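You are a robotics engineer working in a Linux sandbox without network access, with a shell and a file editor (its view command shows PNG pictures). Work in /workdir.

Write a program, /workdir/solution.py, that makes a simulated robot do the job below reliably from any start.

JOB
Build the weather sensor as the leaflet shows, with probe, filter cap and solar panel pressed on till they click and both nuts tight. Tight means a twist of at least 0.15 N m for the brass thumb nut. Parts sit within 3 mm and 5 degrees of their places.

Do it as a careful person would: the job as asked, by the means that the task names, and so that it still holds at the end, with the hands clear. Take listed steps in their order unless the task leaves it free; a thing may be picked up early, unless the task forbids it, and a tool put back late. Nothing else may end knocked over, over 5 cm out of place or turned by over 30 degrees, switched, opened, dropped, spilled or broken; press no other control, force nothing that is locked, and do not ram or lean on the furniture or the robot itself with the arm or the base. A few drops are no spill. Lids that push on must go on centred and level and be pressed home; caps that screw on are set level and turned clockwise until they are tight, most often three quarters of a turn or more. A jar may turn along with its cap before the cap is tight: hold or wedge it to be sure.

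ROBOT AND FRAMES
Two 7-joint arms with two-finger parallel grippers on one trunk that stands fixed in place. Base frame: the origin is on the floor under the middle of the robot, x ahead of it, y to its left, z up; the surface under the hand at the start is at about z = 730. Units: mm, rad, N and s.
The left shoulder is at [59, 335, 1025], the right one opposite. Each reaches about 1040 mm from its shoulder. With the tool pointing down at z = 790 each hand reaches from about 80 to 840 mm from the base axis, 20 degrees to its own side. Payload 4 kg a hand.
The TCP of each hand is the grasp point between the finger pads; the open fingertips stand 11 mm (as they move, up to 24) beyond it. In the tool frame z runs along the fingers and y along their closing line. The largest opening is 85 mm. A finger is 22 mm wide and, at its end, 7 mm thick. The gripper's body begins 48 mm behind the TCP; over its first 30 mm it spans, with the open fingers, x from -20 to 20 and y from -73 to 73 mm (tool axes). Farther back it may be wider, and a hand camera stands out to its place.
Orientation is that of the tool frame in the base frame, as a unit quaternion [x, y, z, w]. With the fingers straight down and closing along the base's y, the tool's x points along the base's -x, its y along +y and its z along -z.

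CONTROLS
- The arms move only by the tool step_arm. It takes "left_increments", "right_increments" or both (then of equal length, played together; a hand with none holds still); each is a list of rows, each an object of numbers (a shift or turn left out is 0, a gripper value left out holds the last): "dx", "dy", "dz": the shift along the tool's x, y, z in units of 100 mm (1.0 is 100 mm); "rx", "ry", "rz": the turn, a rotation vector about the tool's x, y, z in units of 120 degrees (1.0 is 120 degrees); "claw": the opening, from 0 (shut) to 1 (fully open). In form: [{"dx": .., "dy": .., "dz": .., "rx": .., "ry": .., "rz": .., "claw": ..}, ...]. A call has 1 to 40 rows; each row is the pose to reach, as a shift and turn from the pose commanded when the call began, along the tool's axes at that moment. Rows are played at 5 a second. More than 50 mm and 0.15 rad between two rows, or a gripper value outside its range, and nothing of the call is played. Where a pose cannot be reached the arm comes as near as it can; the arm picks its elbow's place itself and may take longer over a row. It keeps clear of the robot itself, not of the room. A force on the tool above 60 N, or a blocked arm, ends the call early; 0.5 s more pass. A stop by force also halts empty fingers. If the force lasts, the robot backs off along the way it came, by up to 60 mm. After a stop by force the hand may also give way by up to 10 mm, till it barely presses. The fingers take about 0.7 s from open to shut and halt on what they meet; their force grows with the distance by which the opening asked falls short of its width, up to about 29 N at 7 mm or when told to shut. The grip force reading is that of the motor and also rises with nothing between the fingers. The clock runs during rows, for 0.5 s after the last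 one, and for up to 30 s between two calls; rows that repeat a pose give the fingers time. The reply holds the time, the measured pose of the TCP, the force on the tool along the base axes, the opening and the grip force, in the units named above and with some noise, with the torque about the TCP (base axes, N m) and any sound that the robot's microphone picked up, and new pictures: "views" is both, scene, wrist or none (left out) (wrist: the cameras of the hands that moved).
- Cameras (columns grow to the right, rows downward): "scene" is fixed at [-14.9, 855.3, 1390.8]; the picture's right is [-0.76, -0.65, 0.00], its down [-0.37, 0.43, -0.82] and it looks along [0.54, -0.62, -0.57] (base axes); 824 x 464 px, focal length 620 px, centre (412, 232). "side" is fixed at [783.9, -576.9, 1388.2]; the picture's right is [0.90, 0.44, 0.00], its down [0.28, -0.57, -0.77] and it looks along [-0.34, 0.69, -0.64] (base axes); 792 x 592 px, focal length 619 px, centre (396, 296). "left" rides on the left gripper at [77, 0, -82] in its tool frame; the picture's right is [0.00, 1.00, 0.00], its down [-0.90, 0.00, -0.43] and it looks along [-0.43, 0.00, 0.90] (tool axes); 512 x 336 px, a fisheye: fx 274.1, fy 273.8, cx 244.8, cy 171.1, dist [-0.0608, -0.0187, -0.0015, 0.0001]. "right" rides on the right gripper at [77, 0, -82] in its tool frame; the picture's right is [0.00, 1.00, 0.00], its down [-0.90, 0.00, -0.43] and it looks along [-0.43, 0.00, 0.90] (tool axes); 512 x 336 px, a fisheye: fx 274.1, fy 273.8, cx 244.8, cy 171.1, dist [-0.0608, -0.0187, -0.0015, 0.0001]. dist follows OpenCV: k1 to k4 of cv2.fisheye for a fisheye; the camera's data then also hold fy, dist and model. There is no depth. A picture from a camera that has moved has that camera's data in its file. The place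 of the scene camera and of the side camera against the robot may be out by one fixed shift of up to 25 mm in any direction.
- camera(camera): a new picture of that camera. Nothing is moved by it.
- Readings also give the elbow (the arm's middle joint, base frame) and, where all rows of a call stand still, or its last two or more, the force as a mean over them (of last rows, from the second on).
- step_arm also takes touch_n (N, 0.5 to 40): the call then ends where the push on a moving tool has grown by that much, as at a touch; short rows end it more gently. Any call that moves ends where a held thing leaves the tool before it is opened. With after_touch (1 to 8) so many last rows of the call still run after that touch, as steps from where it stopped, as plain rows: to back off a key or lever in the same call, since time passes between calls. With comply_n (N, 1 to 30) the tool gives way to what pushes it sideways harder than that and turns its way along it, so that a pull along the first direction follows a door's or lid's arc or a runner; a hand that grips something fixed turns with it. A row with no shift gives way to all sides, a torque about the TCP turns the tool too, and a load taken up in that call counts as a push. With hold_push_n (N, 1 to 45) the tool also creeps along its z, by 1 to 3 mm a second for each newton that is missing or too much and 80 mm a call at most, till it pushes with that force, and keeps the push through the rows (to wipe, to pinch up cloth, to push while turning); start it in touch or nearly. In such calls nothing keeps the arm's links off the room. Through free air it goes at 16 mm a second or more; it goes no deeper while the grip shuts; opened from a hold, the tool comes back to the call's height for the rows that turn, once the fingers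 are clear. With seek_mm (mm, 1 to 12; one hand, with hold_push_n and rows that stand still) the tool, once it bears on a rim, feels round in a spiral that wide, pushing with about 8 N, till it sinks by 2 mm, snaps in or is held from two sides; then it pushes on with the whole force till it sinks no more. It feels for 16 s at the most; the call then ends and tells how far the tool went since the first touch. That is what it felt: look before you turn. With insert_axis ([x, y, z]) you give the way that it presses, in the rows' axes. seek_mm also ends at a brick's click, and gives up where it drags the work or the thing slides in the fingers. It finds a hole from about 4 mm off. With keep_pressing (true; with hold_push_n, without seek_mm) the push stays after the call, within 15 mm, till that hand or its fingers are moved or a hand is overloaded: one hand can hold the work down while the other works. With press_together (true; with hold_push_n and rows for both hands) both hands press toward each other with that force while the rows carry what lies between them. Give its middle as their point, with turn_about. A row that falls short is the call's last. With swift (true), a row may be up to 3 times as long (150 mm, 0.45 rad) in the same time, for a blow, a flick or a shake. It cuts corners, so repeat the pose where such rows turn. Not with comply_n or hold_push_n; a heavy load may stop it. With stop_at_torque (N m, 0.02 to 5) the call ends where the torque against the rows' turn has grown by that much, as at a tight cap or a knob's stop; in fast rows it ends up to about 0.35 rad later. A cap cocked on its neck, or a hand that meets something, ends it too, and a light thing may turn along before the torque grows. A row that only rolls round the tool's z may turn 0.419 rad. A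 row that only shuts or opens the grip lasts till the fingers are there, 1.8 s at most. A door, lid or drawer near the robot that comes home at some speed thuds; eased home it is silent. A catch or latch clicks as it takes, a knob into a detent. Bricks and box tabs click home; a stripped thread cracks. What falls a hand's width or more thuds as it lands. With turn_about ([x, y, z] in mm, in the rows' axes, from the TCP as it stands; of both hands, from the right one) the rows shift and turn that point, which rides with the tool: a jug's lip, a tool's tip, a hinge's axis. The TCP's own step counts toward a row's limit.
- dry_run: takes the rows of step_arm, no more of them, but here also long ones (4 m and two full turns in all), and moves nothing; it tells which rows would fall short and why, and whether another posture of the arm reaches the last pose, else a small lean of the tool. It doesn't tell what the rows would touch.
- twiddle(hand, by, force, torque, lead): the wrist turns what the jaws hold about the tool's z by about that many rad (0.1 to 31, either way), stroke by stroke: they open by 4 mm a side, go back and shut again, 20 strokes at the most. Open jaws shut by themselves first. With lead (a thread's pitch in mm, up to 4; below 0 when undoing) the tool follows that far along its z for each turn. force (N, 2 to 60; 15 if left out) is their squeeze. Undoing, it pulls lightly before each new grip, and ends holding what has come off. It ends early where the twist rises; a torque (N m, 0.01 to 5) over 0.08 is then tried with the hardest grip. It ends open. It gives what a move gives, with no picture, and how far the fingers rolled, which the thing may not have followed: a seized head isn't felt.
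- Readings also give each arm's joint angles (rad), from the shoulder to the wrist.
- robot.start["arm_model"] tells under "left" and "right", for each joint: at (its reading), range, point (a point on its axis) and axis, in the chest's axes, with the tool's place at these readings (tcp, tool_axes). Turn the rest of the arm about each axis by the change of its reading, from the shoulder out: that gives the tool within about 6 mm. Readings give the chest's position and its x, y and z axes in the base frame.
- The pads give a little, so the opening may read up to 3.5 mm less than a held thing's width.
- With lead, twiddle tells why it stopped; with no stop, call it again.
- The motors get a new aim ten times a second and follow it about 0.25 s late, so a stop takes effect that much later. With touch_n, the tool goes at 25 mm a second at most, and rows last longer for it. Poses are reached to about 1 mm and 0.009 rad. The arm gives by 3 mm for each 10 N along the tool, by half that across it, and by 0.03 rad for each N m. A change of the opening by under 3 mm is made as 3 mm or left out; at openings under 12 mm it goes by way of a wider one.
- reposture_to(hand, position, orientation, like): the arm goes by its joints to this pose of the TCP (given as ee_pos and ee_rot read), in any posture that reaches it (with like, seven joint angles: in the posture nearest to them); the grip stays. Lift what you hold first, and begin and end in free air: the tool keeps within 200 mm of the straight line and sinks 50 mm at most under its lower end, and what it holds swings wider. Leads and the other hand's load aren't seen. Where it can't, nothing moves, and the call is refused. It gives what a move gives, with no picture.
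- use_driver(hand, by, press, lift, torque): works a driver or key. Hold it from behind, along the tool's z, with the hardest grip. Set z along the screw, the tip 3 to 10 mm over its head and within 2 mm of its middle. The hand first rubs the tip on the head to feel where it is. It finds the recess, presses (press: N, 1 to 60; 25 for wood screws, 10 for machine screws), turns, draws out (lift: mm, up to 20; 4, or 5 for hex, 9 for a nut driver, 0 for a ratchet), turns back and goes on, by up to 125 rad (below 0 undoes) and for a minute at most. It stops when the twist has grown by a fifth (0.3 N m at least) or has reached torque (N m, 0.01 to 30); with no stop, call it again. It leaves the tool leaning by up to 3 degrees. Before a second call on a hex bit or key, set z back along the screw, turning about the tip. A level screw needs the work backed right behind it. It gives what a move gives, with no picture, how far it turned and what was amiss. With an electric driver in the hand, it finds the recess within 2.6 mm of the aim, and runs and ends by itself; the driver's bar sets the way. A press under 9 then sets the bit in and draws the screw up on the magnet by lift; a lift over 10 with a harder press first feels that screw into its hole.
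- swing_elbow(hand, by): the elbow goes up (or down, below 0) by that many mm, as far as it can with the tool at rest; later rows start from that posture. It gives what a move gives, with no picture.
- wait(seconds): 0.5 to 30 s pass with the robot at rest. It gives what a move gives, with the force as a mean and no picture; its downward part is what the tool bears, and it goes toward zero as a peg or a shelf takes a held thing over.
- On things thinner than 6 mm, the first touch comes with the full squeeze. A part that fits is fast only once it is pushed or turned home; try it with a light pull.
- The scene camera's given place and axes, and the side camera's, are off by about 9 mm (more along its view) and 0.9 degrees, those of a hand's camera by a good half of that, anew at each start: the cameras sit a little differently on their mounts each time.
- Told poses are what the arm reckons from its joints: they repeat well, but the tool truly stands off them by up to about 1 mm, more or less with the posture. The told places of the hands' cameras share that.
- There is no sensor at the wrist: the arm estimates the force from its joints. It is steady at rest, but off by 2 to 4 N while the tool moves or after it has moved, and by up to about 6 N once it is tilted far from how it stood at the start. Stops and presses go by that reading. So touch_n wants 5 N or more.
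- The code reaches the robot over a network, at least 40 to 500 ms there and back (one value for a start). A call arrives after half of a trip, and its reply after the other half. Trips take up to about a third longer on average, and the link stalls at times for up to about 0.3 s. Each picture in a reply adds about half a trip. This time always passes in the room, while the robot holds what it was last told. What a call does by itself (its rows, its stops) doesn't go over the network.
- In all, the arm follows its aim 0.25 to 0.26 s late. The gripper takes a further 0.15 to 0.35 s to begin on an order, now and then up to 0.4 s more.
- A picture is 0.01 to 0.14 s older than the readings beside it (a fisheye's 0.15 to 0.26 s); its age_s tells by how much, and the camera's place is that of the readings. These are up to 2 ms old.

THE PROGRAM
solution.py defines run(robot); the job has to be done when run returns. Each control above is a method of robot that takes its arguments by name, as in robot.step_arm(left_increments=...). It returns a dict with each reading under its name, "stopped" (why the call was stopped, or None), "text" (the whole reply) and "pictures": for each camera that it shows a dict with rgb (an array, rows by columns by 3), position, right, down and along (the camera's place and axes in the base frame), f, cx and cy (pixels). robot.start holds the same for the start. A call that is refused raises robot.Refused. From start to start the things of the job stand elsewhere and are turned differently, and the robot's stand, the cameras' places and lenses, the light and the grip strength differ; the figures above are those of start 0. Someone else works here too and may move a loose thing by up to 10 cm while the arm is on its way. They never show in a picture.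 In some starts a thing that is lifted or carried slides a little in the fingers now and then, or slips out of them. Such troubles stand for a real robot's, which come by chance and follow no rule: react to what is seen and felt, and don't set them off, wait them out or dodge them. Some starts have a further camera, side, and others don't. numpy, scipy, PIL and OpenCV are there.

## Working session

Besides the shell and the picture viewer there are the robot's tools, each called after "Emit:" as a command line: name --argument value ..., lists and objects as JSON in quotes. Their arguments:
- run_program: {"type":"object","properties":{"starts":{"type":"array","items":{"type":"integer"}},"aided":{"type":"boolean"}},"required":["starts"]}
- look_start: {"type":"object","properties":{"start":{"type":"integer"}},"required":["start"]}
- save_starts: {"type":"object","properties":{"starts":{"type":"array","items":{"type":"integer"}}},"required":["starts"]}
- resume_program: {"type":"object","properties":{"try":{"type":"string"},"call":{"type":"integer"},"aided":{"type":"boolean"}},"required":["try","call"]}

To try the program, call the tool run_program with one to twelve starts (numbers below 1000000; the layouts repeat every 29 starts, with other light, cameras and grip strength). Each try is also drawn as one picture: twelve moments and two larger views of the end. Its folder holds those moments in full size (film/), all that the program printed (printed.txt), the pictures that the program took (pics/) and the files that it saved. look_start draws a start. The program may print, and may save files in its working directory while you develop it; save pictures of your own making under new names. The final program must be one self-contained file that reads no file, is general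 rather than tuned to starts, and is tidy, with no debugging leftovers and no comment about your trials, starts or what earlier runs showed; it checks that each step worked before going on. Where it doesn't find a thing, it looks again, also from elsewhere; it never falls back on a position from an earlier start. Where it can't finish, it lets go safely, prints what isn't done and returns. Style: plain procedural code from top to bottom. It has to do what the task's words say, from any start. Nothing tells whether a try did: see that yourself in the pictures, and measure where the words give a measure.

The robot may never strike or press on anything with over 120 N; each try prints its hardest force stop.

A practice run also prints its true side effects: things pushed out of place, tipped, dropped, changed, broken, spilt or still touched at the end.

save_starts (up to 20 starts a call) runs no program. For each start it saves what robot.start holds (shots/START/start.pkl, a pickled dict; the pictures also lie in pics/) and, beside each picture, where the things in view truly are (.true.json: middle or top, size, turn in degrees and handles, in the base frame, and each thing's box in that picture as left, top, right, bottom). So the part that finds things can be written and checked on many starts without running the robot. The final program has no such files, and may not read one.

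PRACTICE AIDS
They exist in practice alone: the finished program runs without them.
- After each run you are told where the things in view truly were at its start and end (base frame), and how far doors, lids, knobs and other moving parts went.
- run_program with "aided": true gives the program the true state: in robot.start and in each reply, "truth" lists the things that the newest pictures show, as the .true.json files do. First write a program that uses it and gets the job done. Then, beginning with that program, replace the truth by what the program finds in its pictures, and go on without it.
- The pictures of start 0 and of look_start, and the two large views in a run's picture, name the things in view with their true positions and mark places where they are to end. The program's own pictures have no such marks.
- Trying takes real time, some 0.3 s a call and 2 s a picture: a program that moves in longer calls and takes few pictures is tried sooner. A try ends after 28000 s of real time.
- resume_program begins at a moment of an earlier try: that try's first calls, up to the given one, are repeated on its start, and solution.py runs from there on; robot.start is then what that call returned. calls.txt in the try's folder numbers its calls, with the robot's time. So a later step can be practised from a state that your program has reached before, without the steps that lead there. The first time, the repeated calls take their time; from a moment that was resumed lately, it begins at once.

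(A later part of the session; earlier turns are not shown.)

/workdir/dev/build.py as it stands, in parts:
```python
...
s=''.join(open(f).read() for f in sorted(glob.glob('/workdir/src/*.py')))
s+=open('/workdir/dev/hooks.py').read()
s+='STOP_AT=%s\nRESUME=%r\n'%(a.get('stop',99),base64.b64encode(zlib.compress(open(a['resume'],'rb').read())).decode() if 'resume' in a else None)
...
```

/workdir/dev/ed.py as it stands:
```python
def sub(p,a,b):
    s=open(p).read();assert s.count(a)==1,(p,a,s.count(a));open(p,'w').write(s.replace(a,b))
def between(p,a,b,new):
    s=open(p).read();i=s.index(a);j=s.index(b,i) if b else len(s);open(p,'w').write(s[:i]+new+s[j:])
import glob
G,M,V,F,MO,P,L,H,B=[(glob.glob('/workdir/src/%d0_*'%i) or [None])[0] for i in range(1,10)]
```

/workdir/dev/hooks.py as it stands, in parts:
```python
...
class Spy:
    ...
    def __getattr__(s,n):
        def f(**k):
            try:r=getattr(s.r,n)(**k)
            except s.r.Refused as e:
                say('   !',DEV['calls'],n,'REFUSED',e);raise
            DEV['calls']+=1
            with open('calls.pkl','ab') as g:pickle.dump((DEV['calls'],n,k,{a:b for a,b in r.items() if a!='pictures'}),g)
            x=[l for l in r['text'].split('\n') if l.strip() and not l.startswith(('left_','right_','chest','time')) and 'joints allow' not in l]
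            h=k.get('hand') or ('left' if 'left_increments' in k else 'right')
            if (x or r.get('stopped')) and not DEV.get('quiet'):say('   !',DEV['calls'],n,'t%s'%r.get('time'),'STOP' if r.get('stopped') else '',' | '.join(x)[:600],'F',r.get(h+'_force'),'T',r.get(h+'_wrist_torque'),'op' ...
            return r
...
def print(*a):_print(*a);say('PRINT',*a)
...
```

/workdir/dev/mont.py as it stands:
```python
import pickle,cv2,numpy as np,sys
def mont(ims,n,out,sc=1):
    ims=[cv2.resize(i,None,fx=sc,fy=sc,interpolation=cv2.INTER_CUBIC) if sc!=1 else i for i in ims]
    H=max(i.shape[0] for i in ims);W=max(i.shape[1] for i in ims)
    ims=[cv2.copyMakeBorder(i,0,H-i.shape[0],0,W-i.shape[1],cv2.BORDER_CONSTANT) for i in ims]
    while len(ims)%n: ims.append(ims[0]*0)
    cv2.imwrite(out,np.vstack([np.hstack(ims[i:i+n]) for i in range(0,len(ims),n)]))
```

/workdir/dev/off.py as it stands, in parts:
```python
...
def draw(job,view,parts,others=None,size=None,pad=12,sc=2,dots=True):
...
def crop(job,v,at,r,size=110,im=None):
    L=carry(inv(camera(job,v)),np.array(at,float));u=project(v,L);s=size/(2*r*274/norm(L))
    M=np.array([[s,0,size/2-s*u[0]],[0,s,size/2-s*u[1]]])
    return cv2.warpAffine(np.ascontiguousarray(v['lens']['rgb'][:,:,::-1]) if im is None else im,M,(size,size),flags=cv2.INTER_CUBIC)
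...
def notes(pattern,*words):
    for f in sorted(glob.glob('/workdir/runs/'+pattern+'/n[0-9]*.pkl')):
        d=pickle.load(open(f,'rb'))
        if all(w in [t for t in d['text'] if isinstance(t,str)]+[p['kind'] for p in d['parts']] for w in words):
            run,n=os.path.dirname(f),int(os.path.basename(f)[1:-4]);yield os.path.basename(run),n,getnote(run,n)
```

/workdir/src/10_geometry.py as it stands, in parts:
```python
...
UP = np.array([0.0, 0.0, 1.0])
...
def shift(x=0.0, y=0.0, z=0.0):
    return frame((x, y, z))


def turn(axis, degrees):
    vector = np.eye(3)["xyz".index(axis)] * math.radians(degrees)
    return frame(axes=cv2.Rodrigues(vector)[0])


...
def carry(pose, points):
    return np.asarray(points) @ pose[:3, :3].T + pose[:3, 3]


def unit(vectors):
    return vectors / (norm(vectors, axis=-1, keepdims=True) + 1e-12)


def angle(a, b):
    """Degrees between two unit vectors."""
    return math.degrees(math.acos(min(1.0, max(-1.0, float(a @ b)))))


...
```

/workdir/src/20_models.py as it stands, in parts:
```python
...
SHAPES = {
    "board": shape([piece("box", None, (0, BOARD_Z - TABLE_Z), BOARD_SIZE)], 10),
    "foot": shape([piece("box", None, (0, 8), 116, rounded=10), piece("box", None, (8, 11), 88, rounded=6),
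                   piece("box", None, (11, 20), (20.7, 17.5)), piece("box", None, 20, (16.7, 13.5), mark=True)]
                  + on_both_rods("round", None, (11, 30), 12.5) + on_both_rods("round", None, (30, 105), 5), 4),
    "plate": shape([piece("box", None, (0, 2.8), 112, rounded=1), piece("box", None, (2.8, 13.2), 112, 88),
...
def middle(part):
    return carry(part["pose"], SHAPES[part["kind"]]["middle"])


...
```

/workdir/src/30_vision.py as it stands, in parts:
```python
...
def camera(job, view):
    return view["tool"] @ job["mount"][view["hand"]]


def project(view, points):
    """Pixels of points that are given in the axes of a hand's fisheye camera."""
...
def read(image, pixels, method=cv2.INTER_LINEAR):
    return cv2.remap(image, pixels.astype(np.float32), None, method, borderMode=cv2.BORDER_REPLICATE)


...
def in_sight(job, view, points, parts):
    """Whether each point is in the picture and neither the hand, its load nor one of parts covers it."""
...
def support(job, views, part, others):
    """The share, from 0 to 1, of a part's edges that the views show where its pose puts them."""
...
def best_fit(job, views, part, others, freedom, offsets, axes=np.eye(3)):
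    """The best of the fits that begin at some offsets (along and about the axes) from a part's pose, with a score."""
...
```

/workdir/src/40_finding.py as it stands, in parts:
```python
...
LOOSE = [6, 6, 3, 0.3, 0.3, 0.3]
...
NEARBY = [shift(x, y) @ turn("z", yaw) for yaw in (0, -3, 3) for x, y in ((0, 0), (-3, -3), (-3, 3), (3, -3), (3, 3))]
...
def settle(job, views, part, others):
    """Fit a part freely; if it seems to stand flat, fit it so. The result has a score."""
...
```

```bash
cd /workdir && cat dev/off.py dev/show.py dev/log.sh dev/lint.py; ls; ls runs 2>/dev/null | tail -20; df -h . | tail -1
```

```text
import os;os.environ['OPENBLAS_NUM_THREADS']='1'
import glob,pickle,time,sys
exec(''.join(open(f).read() for f in sorted(glob.glob('/workdir/src/*.py'))))
cv2.setNumThreads(1)
sys.path.insert(0,'/workdir/dev')
from mont import mont
np.set_printoptions(suppress=True,linewidth=200)
KIND={'shield foot':'foot','louvre plate':'plate','shield roof':'roof','humidity probe':'probe','filter cap':'cap','louvre spacer':'spacer','brass thumb nut':'nut','solar panel':'panel'}
def load(run):
    L=pickle.load(open(run+'/log.pkl','rb'));st=L[0][2]
    job=dict(mount={},reply=st)
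    for h in HANDS:
        c=st['pictures'][h];U,_,V=np.linalg.svd(np.c_[c['right'],c['down'],c['along']])
        job['mount'][h]=inv(tool_pose(job,h))@frame(c['position'],U@V)
    views=[dict(make_view(h,r['pictures'][h],tool_pose(dict(reply=m),h),m[h+'_opening']),tag=tag) for tag,h,r,m in L[1:] if tag!='hand']
    return job,views,st
def true_parts(st):
    return [dict(kind=KIND[t['name']],pose=shift(*t['centre'][:2],BOARD_Z if t['foot_top_z'][0]>735 else TABLE_Z)@turn('z',t['yaw'])) for t in st['truth'] if t['tilt']==0]
def draw(job,view,parts,others=None,size=None,pad=12,sc=2,dots=True):
    U=[]
    for p in parts:
        e=visible_edges(job,view,p,[o for o in (parts if others is None else others) if o is not p])
        U.append(project(view,carry(inv(camera(job,view))@p['pose'],e[:,:3])))
    U=np.vstack(U);x0=y0=0;im=view['lens']['rgb'][:,:,::-1]
    if size and len(U):
        c=(U.min(0)+U.max(0))/2;r=np.ptp(U,axis=0).max()/2+pad
        x0,y0=np.maximum(c-r,0).astype(int);x1,y1=(c+r).astype(int);im=im[y0:y1,x0:x1];sc=size/(2*r+1)
    im=cv2.resize(np.ascontiguousarray(im),None,fx=sc,fy=sc,interpolation=cv2.INTER_CUBIC)
    for p in U if dots else (): cv2.circle(im,tuple((((p-[x0,y0]+.5)*sc-.5)*16).astype(int)),14,(0,0,255),-1,cv2.LINE_AA,4)
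    return im
def loadc(run):
    job,views,st=load(run);c=pickle.load(open(run+'/cal.pkl','rb'));job.update(c);return job,views,st
def crop(job,v,at,r,size=110,im=None):
    L=carry(inv(camera(job,v)),np.array(at,float));u=project(v,L);s=size/(2*r*274/norm(L))
    M=np.array([[s,0,size/2-s*u[0]],[0,s,size/2-s*u[1]]])
    return cv2.warpAffine(np.ascontiguousarray(v['lens']['rgb'][:,:,::-1]) if im is None else im,M,(size,size),flags=cv2.INTER_CUBIC)
def getview(run,i):
    h,p,t,o=pickle.load(open('%s/v%03d.pkl'%(run,i),'rb'));return dict(make_view(h,p,t,o),id=i)
def getnote(run,n):
    d=pickle.load(open('%s/n%03d.pkl'%(run,n),'rb'));d['views']=[dict(getview(run,v['id']),load=v['load']) for v in d['views']];return d
def getjob(run,k): return pickle.load(open('%s/job%02d.pkl'%(run,k),'rb'))[1]
def note(*a):pass
def delta(a,b):return ' '.join('%.1f'%x for x in to_step(inv(a)@b)*[1,1,1,57.3,57.3,57.3])
def stock(job):return ''
def calls(run):
    f=open(run+'/calls.pkl','rb');o={}
    while True:
        try:c=pickle.load(f)
        except EOFError:return o
        o[c[0]]=c[1:]
def notes(pattern,*words):
    for f in sorted(glob.glob('/workdir/runs/'+pattern+'/n[0-9]*.pkl')):
        d=pickle.load(open(f,'rb'))
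        if all(w in [t for t in d['text'] if isinstance(t,str)]+[p['kind'] for p in d['parts']] for w in words):
            run,n=os.path.dirname(f),int(os.path.basename(f)[1:-4]);yield os.path.basename(run),n,getnote(run,n)
exec(open('/workdir/dev/off.py').read())
run=glob.glob('runs/'+sys.argv[1])[0];ims=[];size=450
for a in sys.argv[2:]:
    if a[0]=='s':size=int(a[1:]);continue
    if a[0]=='v':ims.append(getview(run,int(a[1:]))['lens']['rgb'][:,:,::-1]);continue
    d=getnote(run,int(a.rstrip('r')))
    ims+=[draw(d,v,d['parts'],d['others']+d['parts'],size=size,dots=a[-1]!='r') for v in d['views']]
mont(ims,max(1,min(len(ims),1850//max(i.shape[1] for i in ims))),'tmp/a.png')
#!/bin/bash
sed -f /workdir/dev/short.sed /workdir/runs/$1/log.txt | grep -v "^ *[~^]" | sed 's/ step_arm / /; s/ T \[[^]]*\]//; s/np.float64//g' | cut -c1-${2:-200}
import ast,builtins,sys
src=open('/workdir/solution.py').read();t=ast.parse(src)
names={n.id for n in ast.walk(t) if isinstance(n,ast.Name) and isinstance(n.ctx,ast.Store)}
top=set(dir(builtins))
for n in t.body:
    if isinstance(n,(ast.FunctionDef,ast.ClassDef)):top.add(n.name)
    elif isinstance(n,(ast.Import,ast.ImportFrom)):top|={(a.asname or a.name) for a in n.names}
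    else:top|={m.id for m in ast.walk(n) if isinstance(m,ast.Name) and isinstance(m.ctx,ast.Store)}
used={n.id for n in ast.walk(t) if isinstance(n,ast.Name) and isinstance(n.ctx,ast.Load)}
for f in t.body:
    if isinstance(f,ast.FunctionDef):
        loc={m.id for m in ast.walk(f) if isinstance(m,ast.Name) and isinstance(m.ctx,ast.Store)}|{m.arg for m in ast.walk(f) if isinstance(m,ast.arg)}|{m.name for m in ast.walk(f) if isinstance(m,(ast.FunctionDef,ast.ExceptHandler)) and m is not f}
        ld={m.id for m in ast.walk(f) if isinstance(m,ast.Name) and isinstance(m.ctx,ast.Load)}
        fn={n.name for n in t.body if isinstance(n,ast.FunctionDef)}
        for x in ld-loc-top:print('undefined',f.name,x)
        for x in loc-ld-{'_',None}:print('unused',f.name,x)
        for x in loc&fn:print('shadows',f.name,x)
print('unused top',top-used-set(dir(builtins))-{'run'})
dev
pics
runs
shots
solution.py
src
start0
tmp
008_start4
009_start4
010_start4
011_start4
012_start4
013_start4
014_start4
015_start4
016_start58
016_start61
016_start78
016_start86
017_start0
017_start17
017_start2
017_start4
018_start58
018_start69
018_start78
018_start86
/dev/vda        252G  3.5G   78G   5% /
```

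```bash
cd /workdir && cat dev/short.sed; cat tmp/x3.py; dev/log.sh 018_start78 150 | grep -v scan | head -150
```

```text
s/stopped in row \([0-9]*\) ([a-z]* hand): /r\1 /
s/the force on the tool changed by as much as was asked; the commanded pose now lies on the row's line, as far along as the tool got/touch/
s/; the commanded pose is now the measured one//
s/the [a-z]* tool went since the first touch:/went/
s/it sank and bears again, or is held from two sides/sank/
s/  */ /g

_insert=insert
def insert(job,seated,entry):
    hand,kind=job['held']['hand'],job['held']['kind']
    if DEV['step'] in (0,1,2,3,9,11,12,14) and DEV.get('scanned')!=DEV['step']:
        DEV['scanned']=DEV['step'];DEV['quiet']=True
        for name,f in [('x+',lambda r:shift(r)),('x-',lambda r:shift(-r)),('y+',lambda r:shift(0,r)),('y-',lambda r:shift(0,-r))]+([('r+',lambda r:turn('z',4*r)),('r-',lambda r:turn('z',-4*r))] if kind in('probe',) else []):
            out=[]
            for r in (0.5,1.0,1.5,2.2):
                t=lower(job,hand,seated@f(r),np.r_[entry+3,np.arange(entry+3,entry-4.5,-1)],6)
                o=inv(seated@f(r))@tool_pose(job,hand);F=np.array(job['reply'][hand+'_force'])@seated[:3,:3]
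                out.append('%s%.1f(%.0f,%.0f,%.0f)'%('T' if t else '',-o[2,3]-entry,*F))
                play(job,hand,[shift(z=entry+3)@seated@f(r)])
                if t:break
            say('  SCAN',kind,name,*out)
        DEV['quiet']=False
        seated=aim_at_seat(job,DEV['seat'],False)
    return _insert(job,seated,entry)
_aas=aim_at_seat
def aim_at_seat(job,seat,wary):
    DEV['seat']=seat;return _aas(job,seat,wary)
def tighten(job,seat):return True
stock roof:0:0.72 plate:0:0.87 plate:0:0.85 plate:8:0.72 panel:0:0.75 nut:0:0.84 nut:180:0.67 cap:87:0.45 probe:0:0.58 spacer:0:0.74 spacer:0:0.72 spa
STEP 0 probe call 40 t 84.3 real 178
 PLAN probe [469. 176. 763.] tilt 0 left seat lean 0 cost 0.9
 inspect probe 0.46 -0.2 -0.3 0 0 0 0.6 n1
 grasp 15.5 0 -0.4 -0.1 0 0 0.1
 grip 0.48 -0.3 0.1 0 0.1 0 3.7 n2
 foot 0.67 1 -0.1 0 0 0 0 0 n3
 ! 53 t145.4 STOP stops so far: 1, the hardest at 71 N | r7 the force on the tool passed its limit at 71 N (the readings are from after the stop) F [-
PRINT Trying again: a move was stopped: r7 the force on the tool passed its limit at 71 N (the readings are from after the stop).
 ! 54 wait t146.9 stops so far: 1, the hardest at 71 N F [0.3, 0.1, -0.7] op 85.1
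 ! 55 t148.5 stops so far: 1, the hardest at 71 N F [-2.6, -0.6, -0.4] op 15.5
 ! 56 reposture_to t151.5 stops so far: 1, the hardest at 71 N F [-0.9, 1.6, 0.2] op 15.5
 ! 57 t153.1 stops so far: 1, the hardest at 71 N F [-1.6, 1.3, 1.9] op 15.5
 ! 58 t155.9 stops so far: 1, the hardest at 71 N F [-1.1, 1.8, 4.8] op 15.5
 set down False 0.4 -0.1 0.6 0 0.1 0.2
 ! 59 t157.3 stops so far: 1, the hardest at 71 N F [-0.8, 0.5, 1.2] op 28.4
 ! 60 t158.4 stops so far: 1, the hardest at 71 N F [-0.4, 0.0, 0.5] op 28.4
 ! 61 t160.2 stops so far: 1, the hardest at 71 N F [1.7, 0.4, 3.1] op 28.4
 PLAN probe [ 541. -104. 763.] tilt 0 left seat lean 0 cost 0.3
 ! 62 reposture_to t165.5 stops so far: 1, the hardest at 71 N F [0.0, 1.0, 1.6] op 28.4
 ! 63 t167.2 stops so far: 1, the hardest at 71 N F [-0.2, 1.0, 1.5] op 85.1
 ! 64 reposture_to t172.3 stops so far: 1, the hardest at 71 N F [-0.6, -1.0, 1.6] op 85.1
 ! 65 t173.9 stops so far: 1, the hardest at 71 N F [0.1, -1.9, 3.4] op 28.1
 inspect probe 0.46 0.7 0 -0.5 0 0 2.8 n4
 ! 66 t175.0 stops so far: 1, the hardest at 71 N F [0.1, -0.5, 3.2] op 28.1
 ! 67 t177.6 stops so far: 1, the hardest at 71 N F [-1.8, -0.1, 3.1] op 28.1
 ! 68 t179.1 stops so far: 1, the hardest at 71 N F [-2.4, -0.2, 3.0] op 15.5
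 grasp 15.5 0.1 0.2 -0.1 0.2 -0.1 0
 ! 69 t180.3 stops so far: 1, the hardest at 71 N F [0.1, 0.5, -0.3] op 15.5
 ! 70 t181.4 stops so far: 1, the hardest at 71 N F [-1.7, 0.6, 0.3] op 15.5
 ! 71 reposture_to t184.3 stops so far: 1, the hardest at 71 N F [0.0, -1.3, 1.7] op 15.5
 ! 72 t185.5 stops so far: 1, the hardest at 71 N F [0.0, 1.6, 2.3] op 15.5
 grip 0.46 -0.2 0.3 0 0.1 -0.1 -1.1 n5
 foot 0.65 1 -0.3 0.1 0 0 0 0 n6
 ! 73 t188.2 STOP stops so far: 2, the hardest at 78 N | r7 the force on the tool passed its limit at 78 N (the readings are from after the stop) F [-
PRINT Trying again: a move was stopped: r7 the force on the tool passed its limit at 78 N (the readings are from after the stop).
 ! 74 wait t189.7 stops so far: 2, the hardest at 78 N F [-0.3, 0.6, -0.5] op 85.1
 ! 75 t191.3 stops so far: 2, the hardest at 78 N F [0.6, 0.3, 1.2] op 15.5
 ! 76 reposture_to t194.2 stops so far: 2, the hardest at 78 N F [-1.2, 1.5, 0.4] op 15.5
 ! 77 t195.7 stops so far: 2, the hardest at 78 N F [1.2, 0.4, 0.0] op 15.5
 ! 78 t198.7 STOP stops so far: 2, the hardest at 78 N | r11 touch F [-1.4, 0.7, 2.9] op 15.5
 set down True 0 0.1 0.5 0 0 0.2
 ! 79 t200.1 stops so far: 2, the hardest at 78 N F [-1.3, 0.8, 2.5] op 28.4
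 ! 80 t201.2 stops so far: 2, the hardest at 78 N F [0.3, -1.1, 0.2] op 28.4
 ! 81 t203.0 stops so far: 2, the hardest at 78 N F [0.5, -1.4, -0.9] op 28.4
 PLAN probe [ 536. -104. 763.] tilt 0 left seat lean 0 cost 0.6
 ! 82 reposture_to t208.3 stops so far: 2, the hardest at 78 N F [-1.7, -0.9, 1.4] op 28.4
 ! 83 t209.9 stops so far: 2, the hardest at 78 N F [-1.3, -1.0, 1.4] op 85.1
 ! 84 reposture_to t215.1 stops so far: 2, the hardest at 78 N F [-0.1, -1.2, 0.9] op 85.1
 ! 85 t216.6 stops so far: 2, the hardest at 78 N F [-0.8, 0.1, 1.2] op 28.1
 inspect probe 0.46 0 -0.3 0 0 0 -0.8 n7
 ! 86 t217.8 stops so far: 2, the hardest at 78 N F [-0.6, -0.6, 2.5] op 27.7
 ! 87 t220.4 stops so far: 2, the hardest at 78 N F [-1.1, -1.4, 4.1] op 27.7
 ! 88 t221.9 stops so far: 2, the hardest at 78 N F [-1.1, -1.4, 3.6] op 15.5
 grasp 15.5 -0.4 0.5 0.2 0 -0.2 0.1
 ! 89 t223.1 stops so far: 2, the hardest at 78 N F [-0.1, -0.1, 2.2] op 15.5
 ! 90 t224.3 stops so far: 2, the hardest at 78 N F [-1.1, -1.5, 0.8] op 15.5
 ! 91 reposture_to t227.0 stops so far: 2, the hardest at 78 N F [-1.3, -2.3, 1.5] op 15.5
 ! 92 t228.1 stops so far: 2, the hardest at 78 N F [-0.6, 0.4, 2.3] op 15.5
 grip 0.46 0 0.3 0 0.1 0 -0.6 n8
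 foot 0.67 1 0.4 -0.3 0 0 0 -0.1 n9
 ! 93 t231.0 STOP stops so far: 3, the hardest at 84 N | r7 the force on the tool passed its limit at 84 N (the readings are from after the stop) F [-
PRINT Trying again: a move was stopped: r7 the force on the tool passed its limit at 84 N (the readings are from after the stop).
 ! 94 wait t232.6 stops so far: 3, the hardest at 84 N F [-0.4, 1.0, -0.4] op 85.1
 ! 95 t234.1 stops so far: 3, the hardest at 84 N F [0.3, -1.1, -0.6] op 15.5
 ! 96 reposture_to t237.0 stops so far: 3, the hardest at 84 N F [0.4, 1.0, -0.6] op 15.5
 ! 97 t238.6 stops so far: 3, the hardest at 84 N F [-1.4, -0.5, 0.5] op 15.5
 ! 98 t241.5 STOP stops so far: 3, the hardest at 84 N | r11 touch F [-1.4, -0.3, 3.7] op 15.5
 set down True 0.5 0 0.1 0 0.2 0.3
 ! 99 t242.9 stops so far: 3, the hardest at 84 N F [-1.4, -0.3, 3.3] op 28.4
 ! 100 t244.0 stops so far: 3, the hardest at 84 N F [0.5, -0.6, 1.3] op 28.4
 ! 101 t245.8 stops so far: 3, the hardest at 84 N F [0.3, -1.0, 0.4] op 28.4
 PLAN probe [ 541. -104. 763.] tilt 0 left seat lean 0 cost 0.8
 ! 102 reposture_to t251.2 stops so far: 3, the hardest at 84 N F [-1.2, 0.1, 0.2] op 28.4
 ! 103 t252.7 stops so far: 3, the hardest at 84 N F [-1.3, 0.1, 0.4] op 85.1
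 ! 104 reposture_to t257.8 stops so far: 3, the hardest at 84 N F [0.0, 0.3, 0.5] op 85.1
 ! 105 t259.4 stops so far: 3, the hardest at 84 N F [-1.7, -0.6, 0.9] op 28.4
 inspect probe 0.50 0.9 -0.1 0 0 0 -1.4 n10
 ! 106 t260.6 stops so far: 3, the hardest at 84 N F [-1.1, 0.0, 2.9] op 28.4
 ! 107 t263.2 stops so far: 3, the hardest at 84 N F [-0.9, 0.3, 1.1] op 28.4
 ! 108 t264.7 stops so far: 3, the hardest at 84 N F [-1.2, -0.6, 1.0] op 15.5
 grasp 15.5 0 -0.1 0.7 -0.2 0.1 -0.1
 ! 109 t265.9 stops so far: 3, the hardest at 84 N F [-1.5, -0.7, -0.1] op 15.5
 ! 110 t267.0 stops so far: 3, the hardest at 84 N F [-2.6, -2.0, -0.8] op 15.5
 ! 111 reposture_to t269.7 stops so far: 3, the hardest at 84 N F [-1.4, -1.4, 2.6] op 15.5
 ! 112 t270.9 stops so far: 3, the hardest at 84 N F [-0.9, 1.2, 1.6] op 15.5
 grip 0.39 0.3 0.3 0 0.1 0 -1.6 n11
 foot 0.62 1 -0.3 -0.1 0 0 0 0.2 n12
 ! 113 t273.9 STOP stops so far: 4, the hardest at 84 N | r7 the force on the tool passed its limit at 78 N (the readings are from after the stop) F [
PRINT Trying again: a move was stopped: r7 the force on the tool passed its limit at 78 N (the readings are from after the stop).
 ! 114 wait t275.4 stops so far: 4, the hardest at 84 N F [-0.5, -0.2, 0.2] op 85.1
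 ! 115 t277.0 stops so far: 4, the hardest at 84 N F [0.5, 0.0, 0.4] op 15.5
 ! 116 reposture_to t279.8 stops so far: 4, the hardest at 84 N F [0.5, 2.2, 1.1] op 15.5
 ! 117 t281.4 stops so far: 4, the hardest at 84 N F [-1.4, 1.0, -0.1] op 15.5
 ! 118 t284.2 STOP stops so far: 4, the hardest at 84 N | r11 touch F [-0.5, -2.2, 2.5] op 15.5
 set down True 0.2 0.4 -0.9 0.1 0.1 -0.2
 ! 119 t285.4 stops so far: 4, the hardest at 84 N F [-0.3, -2.3, 2.4] op 28.4
 ! 120 t286.6 stops so far: 4, the hardest at 84 N F [-0.2, -0.5, 1.3] op 28.4
 ! 121 t288.3 stops so far: 4, the hardest at 84 N F [-0.3, -0.8, -0.6] op 28.4
 PLAN probe [ 541. -104. 763.] tilt 0 left seat lean 0 cost 1.5
 ! 122 reposture_to t293.8 stops so far: 4, the hardest at 84 N F [-1.2, -0.4, -0.1] op 28.4
 ! 123 t295.5 stops so far: 4, the hardest at 84 N F [-2.2, 0.6, 0.0] op 85.1
 ! 124 reposture_to t300.6 stops so far: 4, the hardest at 84 N F [-2.0, -0.8, 1.3] op 85.1
 ! 125 t302.2 stops so far: 4, the hardest at 84 N F [-0.8, -0.6, 2.6] op 28.4
 inspect probe 0.46 -0.2 0 0 0 0 -1.3 n13
 ! 126 t303.5 stops so far: 4, the hardest at 84 N F [-1.8, 1.2, 2.4] op 28.4
 ! 127 t306.0 stops so far: 4, the hardest at 84 N F [-0.9, 0.2, 0.9] op 28.4
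 ! 128 t307.4 stops so far: 4, the hardest at 84 N F [-1.0, 0.9, 1.8] op 15.5
 grasp 15.5 0.3 0.2 0.1 0.3 0 0.1
 ! 129 t308.5 stops so far: 4, the hardest at 84 N F [0.8, -0.9, -1.8] op 15.5
 ! 130 t309.7 stops so far: 4, the hardest at 84 N F [-1.8, -0.7, 0.8] op 15.5
 ! 131 reposture_to t312.4 stops so far: 4, the hardest at 84 N F [-1.4, -0.7, 2.0] op 15.5
 ! 132 t313.5 stops so far: 4, the hardest at 84 N F [-2.1, -1.2, 1.6] op 15.5
 grip 0.47 -0.2 0.2 0 0.1 0 -0.5 n14
 foot 0.63 1 0.2 0.2 0 0 0 -0.1 n15
 ! 133 t316.3 STOP stops so far: 5, the hardest at 84 N | r8 the force on the tool passed its limit at 76 N (the readings are from after the stop) F [
PRINT Trying again: a move was stopped: r8 the force on the tool passed its limit at 76 N (the readings are from after the stop).
 ! 134 wait t317.8 stops so far: 5, the hardest at 84 N F [-0.9, -0.5, -1.0] op 85.1
 ! 135 t319.4 stops so far: 5, the hardest at 84 N F [-1.9, -0.6, -0.2] op 15.5
 ! 136 reposture_to t322.4 stops so far: 5, the hardest at 84 N F [0.0, 0.6, 1.5] op 15.5
 ! 137 t323.9 stops so far: 5, the hardest at 84 N F [-1.0, 1.0, 0.8] op 15.5
 ! 138 t326.7 stops so far: 5, the hardest at 84 N F [-2.6, 0.1, 6.2] op 15.5
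 set down False 0.4 0 0.3 -0.1 0.2 0.1
 ! 139 t328.4 stops so far: 5, the hardest at 84 N F [-1.3, -0.7, 1.4] op 28.4
 ! 140 t329.6 stops so far: 5, the hardest at 84 N F [-1.3, -0.5, -0.4] op 28.4
 ! 141 t331.3 stops so far: 5, the hardest at 84 N F [-1.1, -0.8, 1.2] op 28.4
 PLAN probe [ 541. -104. 763.] tilt 0 left seat lean 0 cost 2.4
 ! 142 reposture_to t336.7 stops so far: 5, the hardest at 84 N F [-1.9, -0.6, -0.5] op 28.4
 ! 143 t338.5 stops so far: 5, the hardest at 84 N F [-1.9, -0.5, -0.5] op 85.1
 ! 144 reposture_to t343.6 stops so far: 5, the hardest at 84 N F [-1.3, -1.1, 1.3] op 85.1
 ! 145 t345.1 stops so far: 5, the hardest at 84 N F [0.9, -0.4, 0.3] op 27.7
 inspect probe 0.44 0.7 0.2 0 0 0 -5.6 n16
 ! 146 t346.5 stops so far: 5, the hardest at 84 N F [-1.4, 0.6, 2.7] op 27.7
 ! 147 t349.0 stops so far: 5, the hardest at 84 N F [-1.7, -0.4, 2.6] op 27.7
 ! 148 t350.4 stops so far: 5, the hardest at 84 N F [-1.6, -0.3, 2.5] op 15.5
 grasp 15.5 -0.3 0.2 0.3 0.1 -0.2 -0.1
 ! 149 t351.5 stops so far: 5, the hardest at 84 N F [-1.6, -2.7, 1.0] op 15.5
 ! 150 t352.7 stops so far: 5, the hardest at 84 N F [0.5, -1.5, 1.0] op 15.5
 ! 151 reposture_to t355.2 stops so far: 5, the hardest at 84 N F [-0.8, -1.5, 2.4] op 15.5
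 ! 152 t356.3 stops so far: 5, the hardest at 84 N F [-1.3, -0.3, 3.0] op 15.5
 grip 0.48 0 0.2 0 0.1 -0.2 -5.4 n17
 foot 0.70 1 0.1 -0.2 0 0 0 0.1 n18
 ! 153 t359.2 STOP stops so far: 6, the hardest at 84 N | r7 the force on the tool passed its limit at 73 N (the readings are from after the stop) F [
PRINT Trying again: a move was stopped: r7 the force on the tool passed its limit at 73 N (the readings are from after the stop).
 ! 154 wait t360.8 stops so far: 6, the hardest at 84 N F [-0.7, -1.0, -0.8] op 85.1
 ! 155 t362.3 stops so far: 6, the hardest at 84 N F [0.9, -0.6, -2.3] op 15.5
 ! 156 reposture_to t365.1 stops so far: 6, the hardest at 84 N F [-0.7, -0.8, -0.8] op 15.5
 ! 157 t366.7 stops so far: 6, the hardest at 84 N F [-0.7, 0.3, -0.3] op 15.5
 ! 158 t369.7 STOP stops so far: 6, the hardest at 84 N | r11 touch F [1.0, -1.4, 2.4] op 15.5
 set down True 0.3 0 -0.5 0.1 0 0
```

```bash
cd /workdir && python dev/show.py 018_start78 103r 104r 105r 136r 141r 142r 150r s220 && cp tmp/a.png tmp/b.png && python dev/show.py 018_start69 32r 33r 46r 59r s220
```

```text
(no output)
```

```bash
cd /workdir && python - <<'E'
exec(open('dev/ed.py').read())
sub('dev/hooks.py',"and 'joints allow' not in l]","and 'joints allow' not in l and 'stops so far' not in l]")
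E
cat >> dev/short.sed <<'E'
s/stops so far: [0-9]*, the hardest at [0-9]* N \(| \)\?//
/^ *! [0-9]* [a-z_]* t[0-9.]* F /d
E
```

```text
(no output)
```

View /workdir/tmp/b.png

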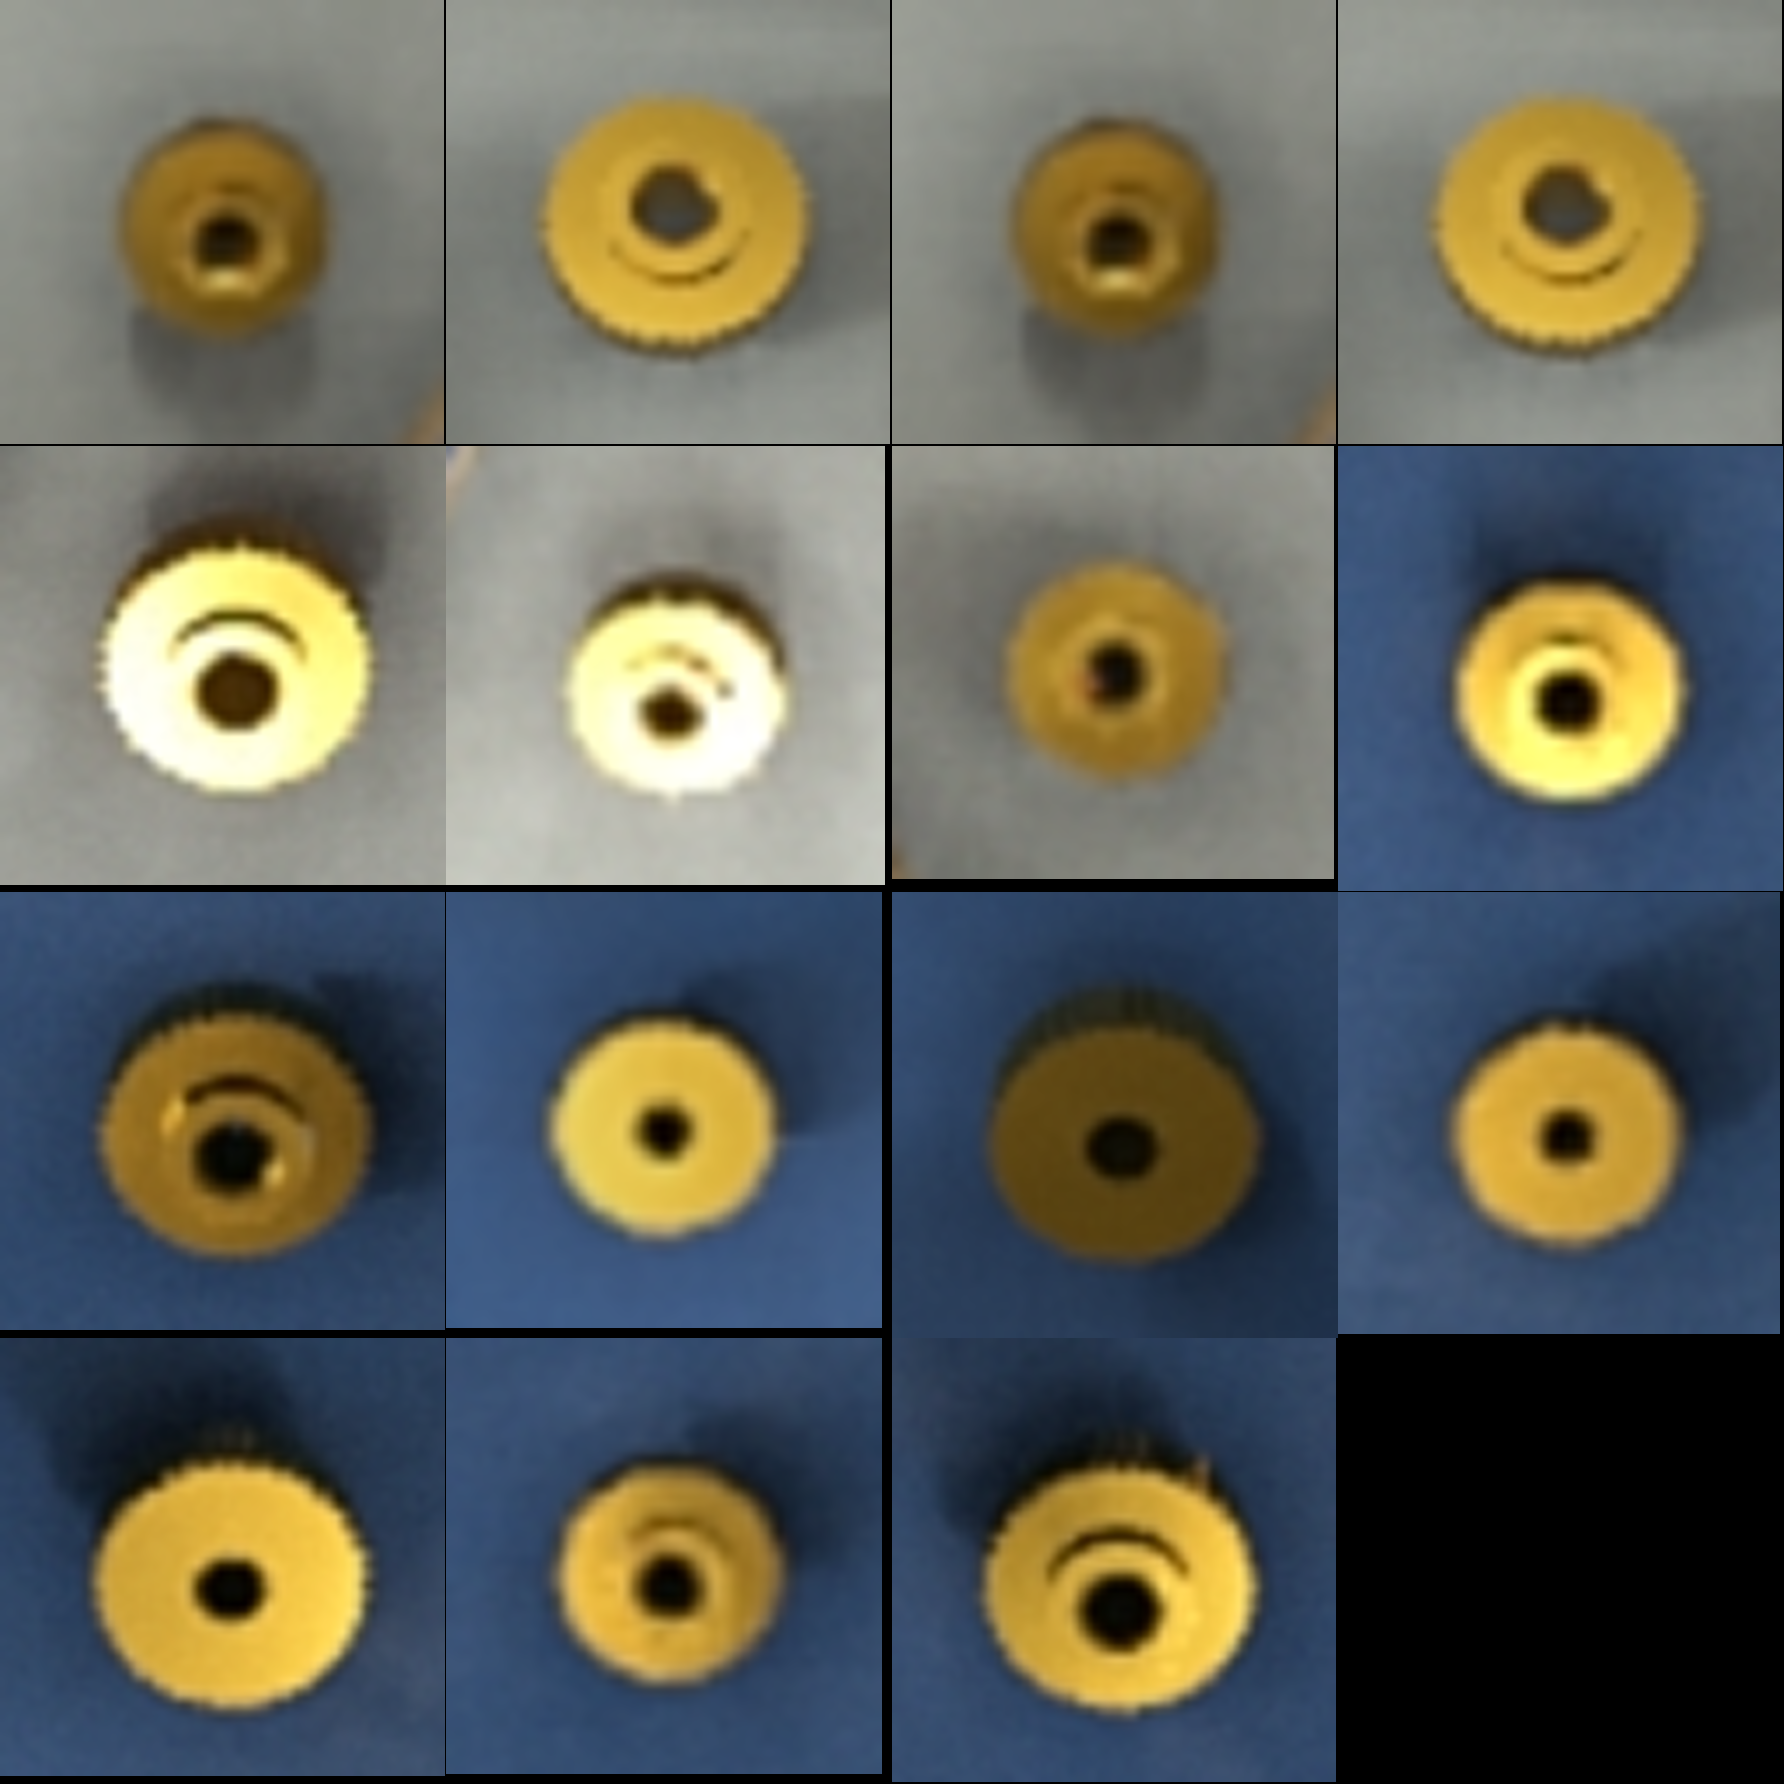

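View /workdir/tmp/a.png

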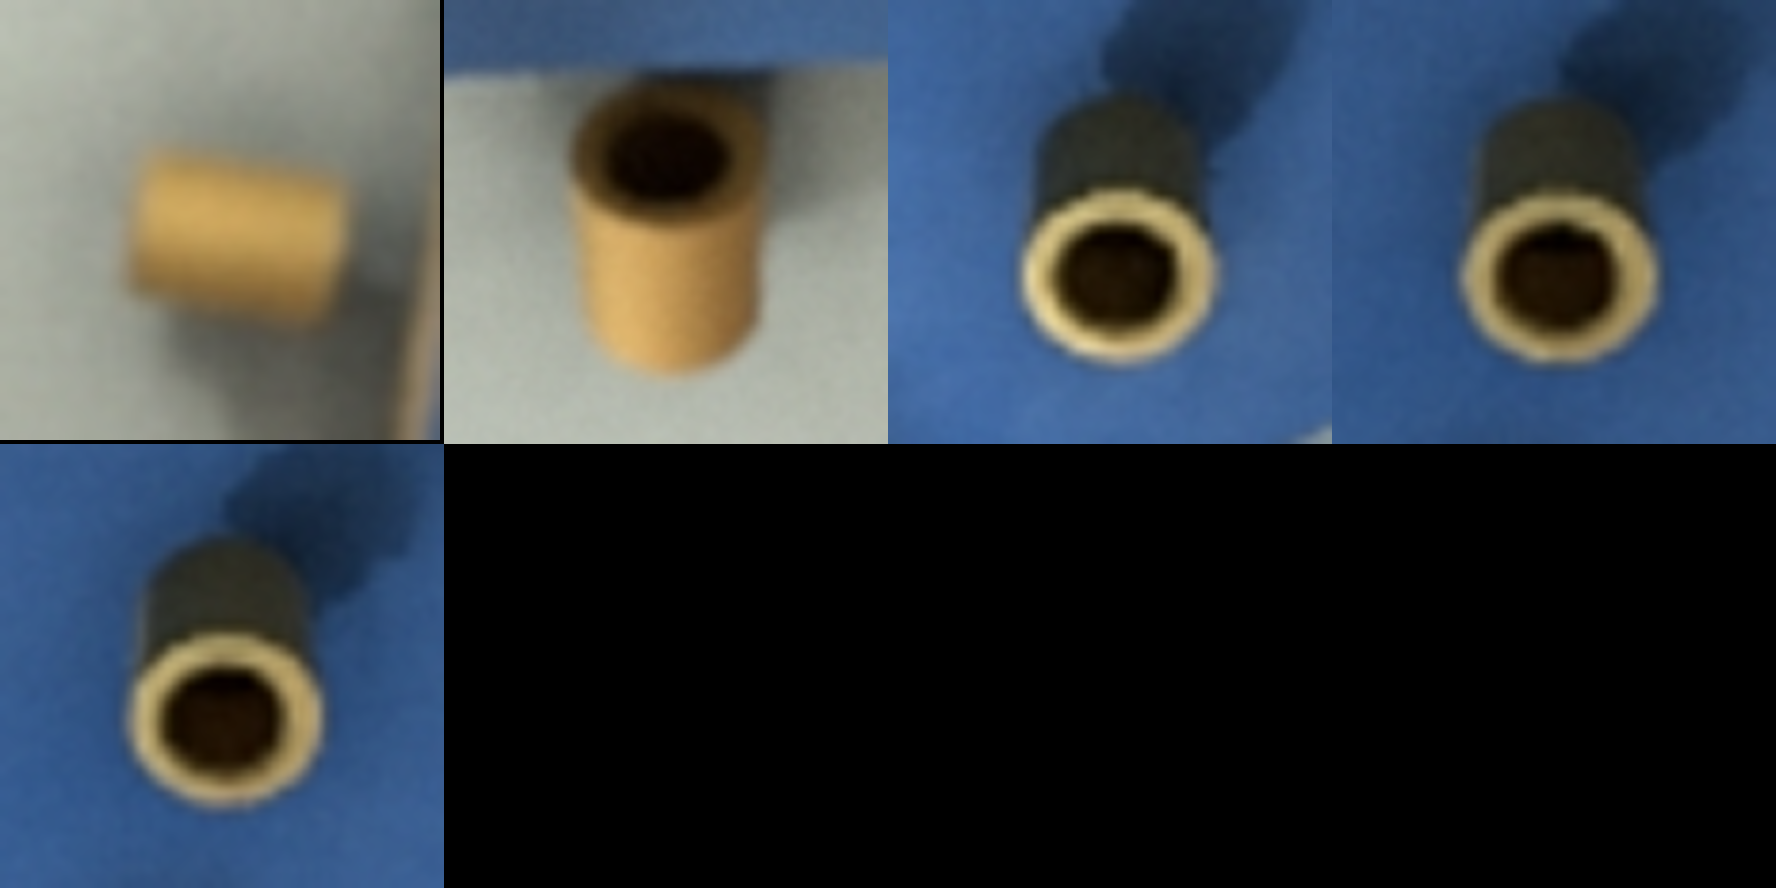

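```bash
cd /workdir && cat dev/mont.py && cat > tmp/t30.py <<'E'
exec(open('/workdir/dev/off.py').read())
ENDS = {"cap": ((0, 19.5), (-7, 7), 0.7), "nut": ((4, 14), (3, 9.5), 0.95)}
def dipof(job,view,part,others):
    faces,span,plain=ENDS[part['kind']]
    eye=carry(inv(part['pose']),camera(job,view)[:3,3])-SHAPES[part['kind']]['middle']
    facing=unit(eye)[2]
    toward=math.atan2(eye[1],eye[0])+np.linspace(-0.6,0.6,7)
    pts=np.linspace(*span,20)[:,None,None]*np.c_[np.cos(toward),np.sin(toward),0*toward]+(faces[int(facing>0)]+0.3*np.sign(facing))*UP
    pts=carry(part['pose'],pts)
    prof=read(view['soft'],project(view,carry(inv(camera(job,view)),pts)),cv2.INTER_CUBIC)[...,:2].mean((1,2))
    dip=(prof/np.minimum(np.maximum.accumulate(prof),np.maximum.accumulate(prof[::-1])[::-1])).min()
    return facing,norm(eye),dip,in_sight(job,view,pts.reshape(-1,3),others).mean()
for kind in('nut','cap'):
  seen=set();ims=[]
  for run,n,d in notes('01[68]*','inspect',kind):
    for v in d['views']:
        if (run,v['id']) in seen:continue
        seen.add((run,v['id']));p=d['parts'][0]
        f,dist,dip,vis=dipof(d,v,p,d['others'])
        im=crop(d,v,middle(p),17,90)
        cv2.putText(im,'%.2f %.2f'%(dip,f),(0,10),0,0.4,(0,0,255));cv2.putText(im,'%d %.1f'%(dist,vis),(0,86),0,0.4,(0,0,255));ims.append((dip,im))
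  ims.sort(key=lambda t:t[0]);ims=[i for _,i in ims];ims+=[ims[0]*0]*(-len(ims)%13)
  cv2.imwrite('tmp/%s.png'%kind,np.vstack([np.hstack(ims[i:i+13]) for i in range(0,len(ims),13)]))
cv2.imwrite('tmp/a.png',np.vstack([cv2.imread('tmp/nut.png'),cv2.imread('tmp/cap.png')]))
E
python tmp/t30.py
```

```text
import pickle,cv2,numpy as np,sys
def mont(ims,n,out,sc=1):
    ims=[cv2.resize(i,None,fx=sc,fy=sc,interpolation=cv2.INTER_CUBIC) if sc!=1 else i for i in ims]
    H=max(i.shape[0] for i in ims);W=max(i.shape[1] for i in ims)
    ims=[cv2.copyMakeBorder(i,0,H-i.shape[0],0,W-i.shape[1],cv2.BORDER_CONSTANT) for i in ims]
    while len(ims)%n: ims.append(ims[0]*0)
    cv2.imwrite(out,np.vstack([np.hstack(ims[i:i+n]) for i in range(0,len(ims),n)]))
```

View /workdir/tmp/a.png

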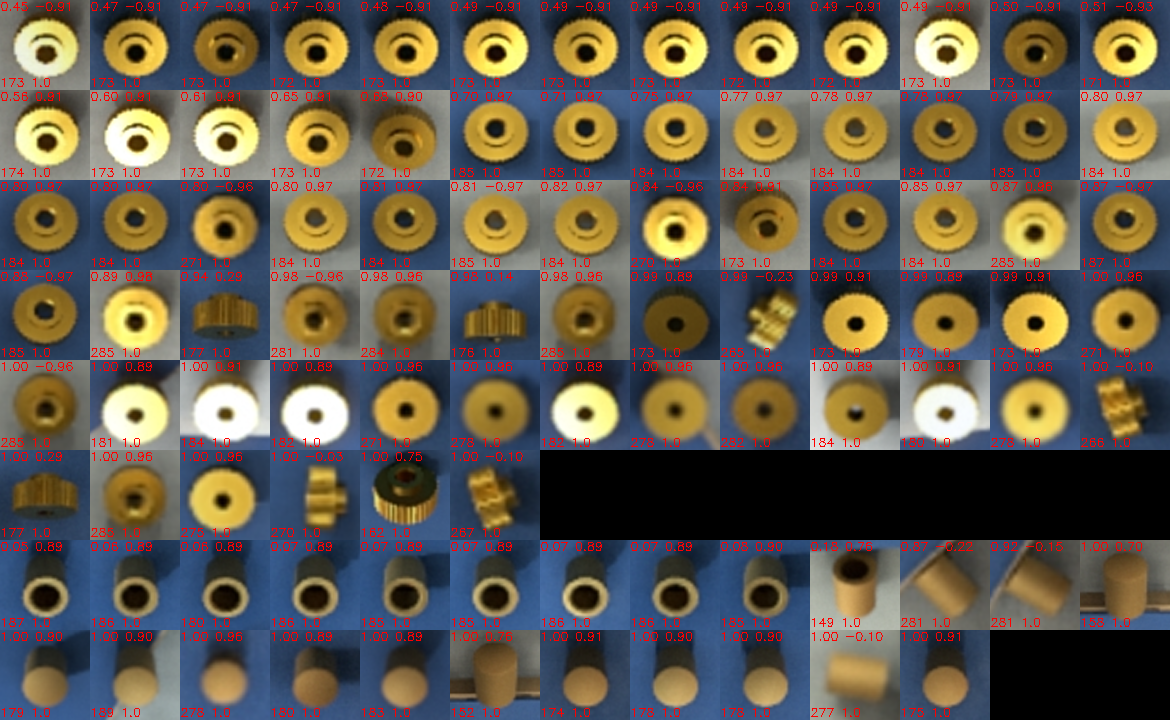

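```bash
cd /workdir && cat > tmp/t31.py <<'E'
exec(open('/workdir/dev/off.py').read())
ims=[]
for run,n,d in notes('01[68]*','nut'):
    if not d['parts'] or d['text'][0] not in('inspect','search'):continue
    p=d['parts'][0]
    if abs(p['pose'][2,2])>0.8:continue
    q=dict(p,pose=p['pose']@shift(z=18)@turn('x',180))
    out=[]
    for h in(p,q):
        s=settle(d,d['views'],best_fit(d,d['views'],h,d['others'],LOOSE,NEARBY[:5]),d['others'])
        out.append('%.2f/%.2f tilt %.0f z %.1f'%(s['score'],support(d,d['views'][-1:],s,d['others']),angle(s['pose'][:3,2],UP),middle(s)[2]))
        ims+=[cv2.resize(draw(d,v,[s],d['others'],size=130),(130,130)) for v in (d['views']*2)[-2:]]
    print(run,n,d['text'][:3],len(d['views']),out)
mont(ims,8,'tmp/a.png')
E
python tmp/t31.py
```

```text
016_start78 80 ['inspect', 'nut', '0.55'] 2 ['0.45/0.54 tilt 90 z 752.3', '0.33/0.37 tilt 90 z 752.3']
018_start78 140 ['inspect', 'nut', '0.25'] 2 ['0.23/0.25 tilt 95 z 757.7', '0.32/0.25 tilt 85 z 756.8']
018_start78 149 ['inspect', 'nut', '0.60'] 2 ['0.47/0.60 tilt 90 z 751.9', '0.49/0.54 tilt 90 z 752.0']
018_start78 168 ['inspect', 'nut', '0.57'] 2 ['0.48/0.58 tilt 90 z 751.4', '0.36/0.39 tilt 90 z 751.3']
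```

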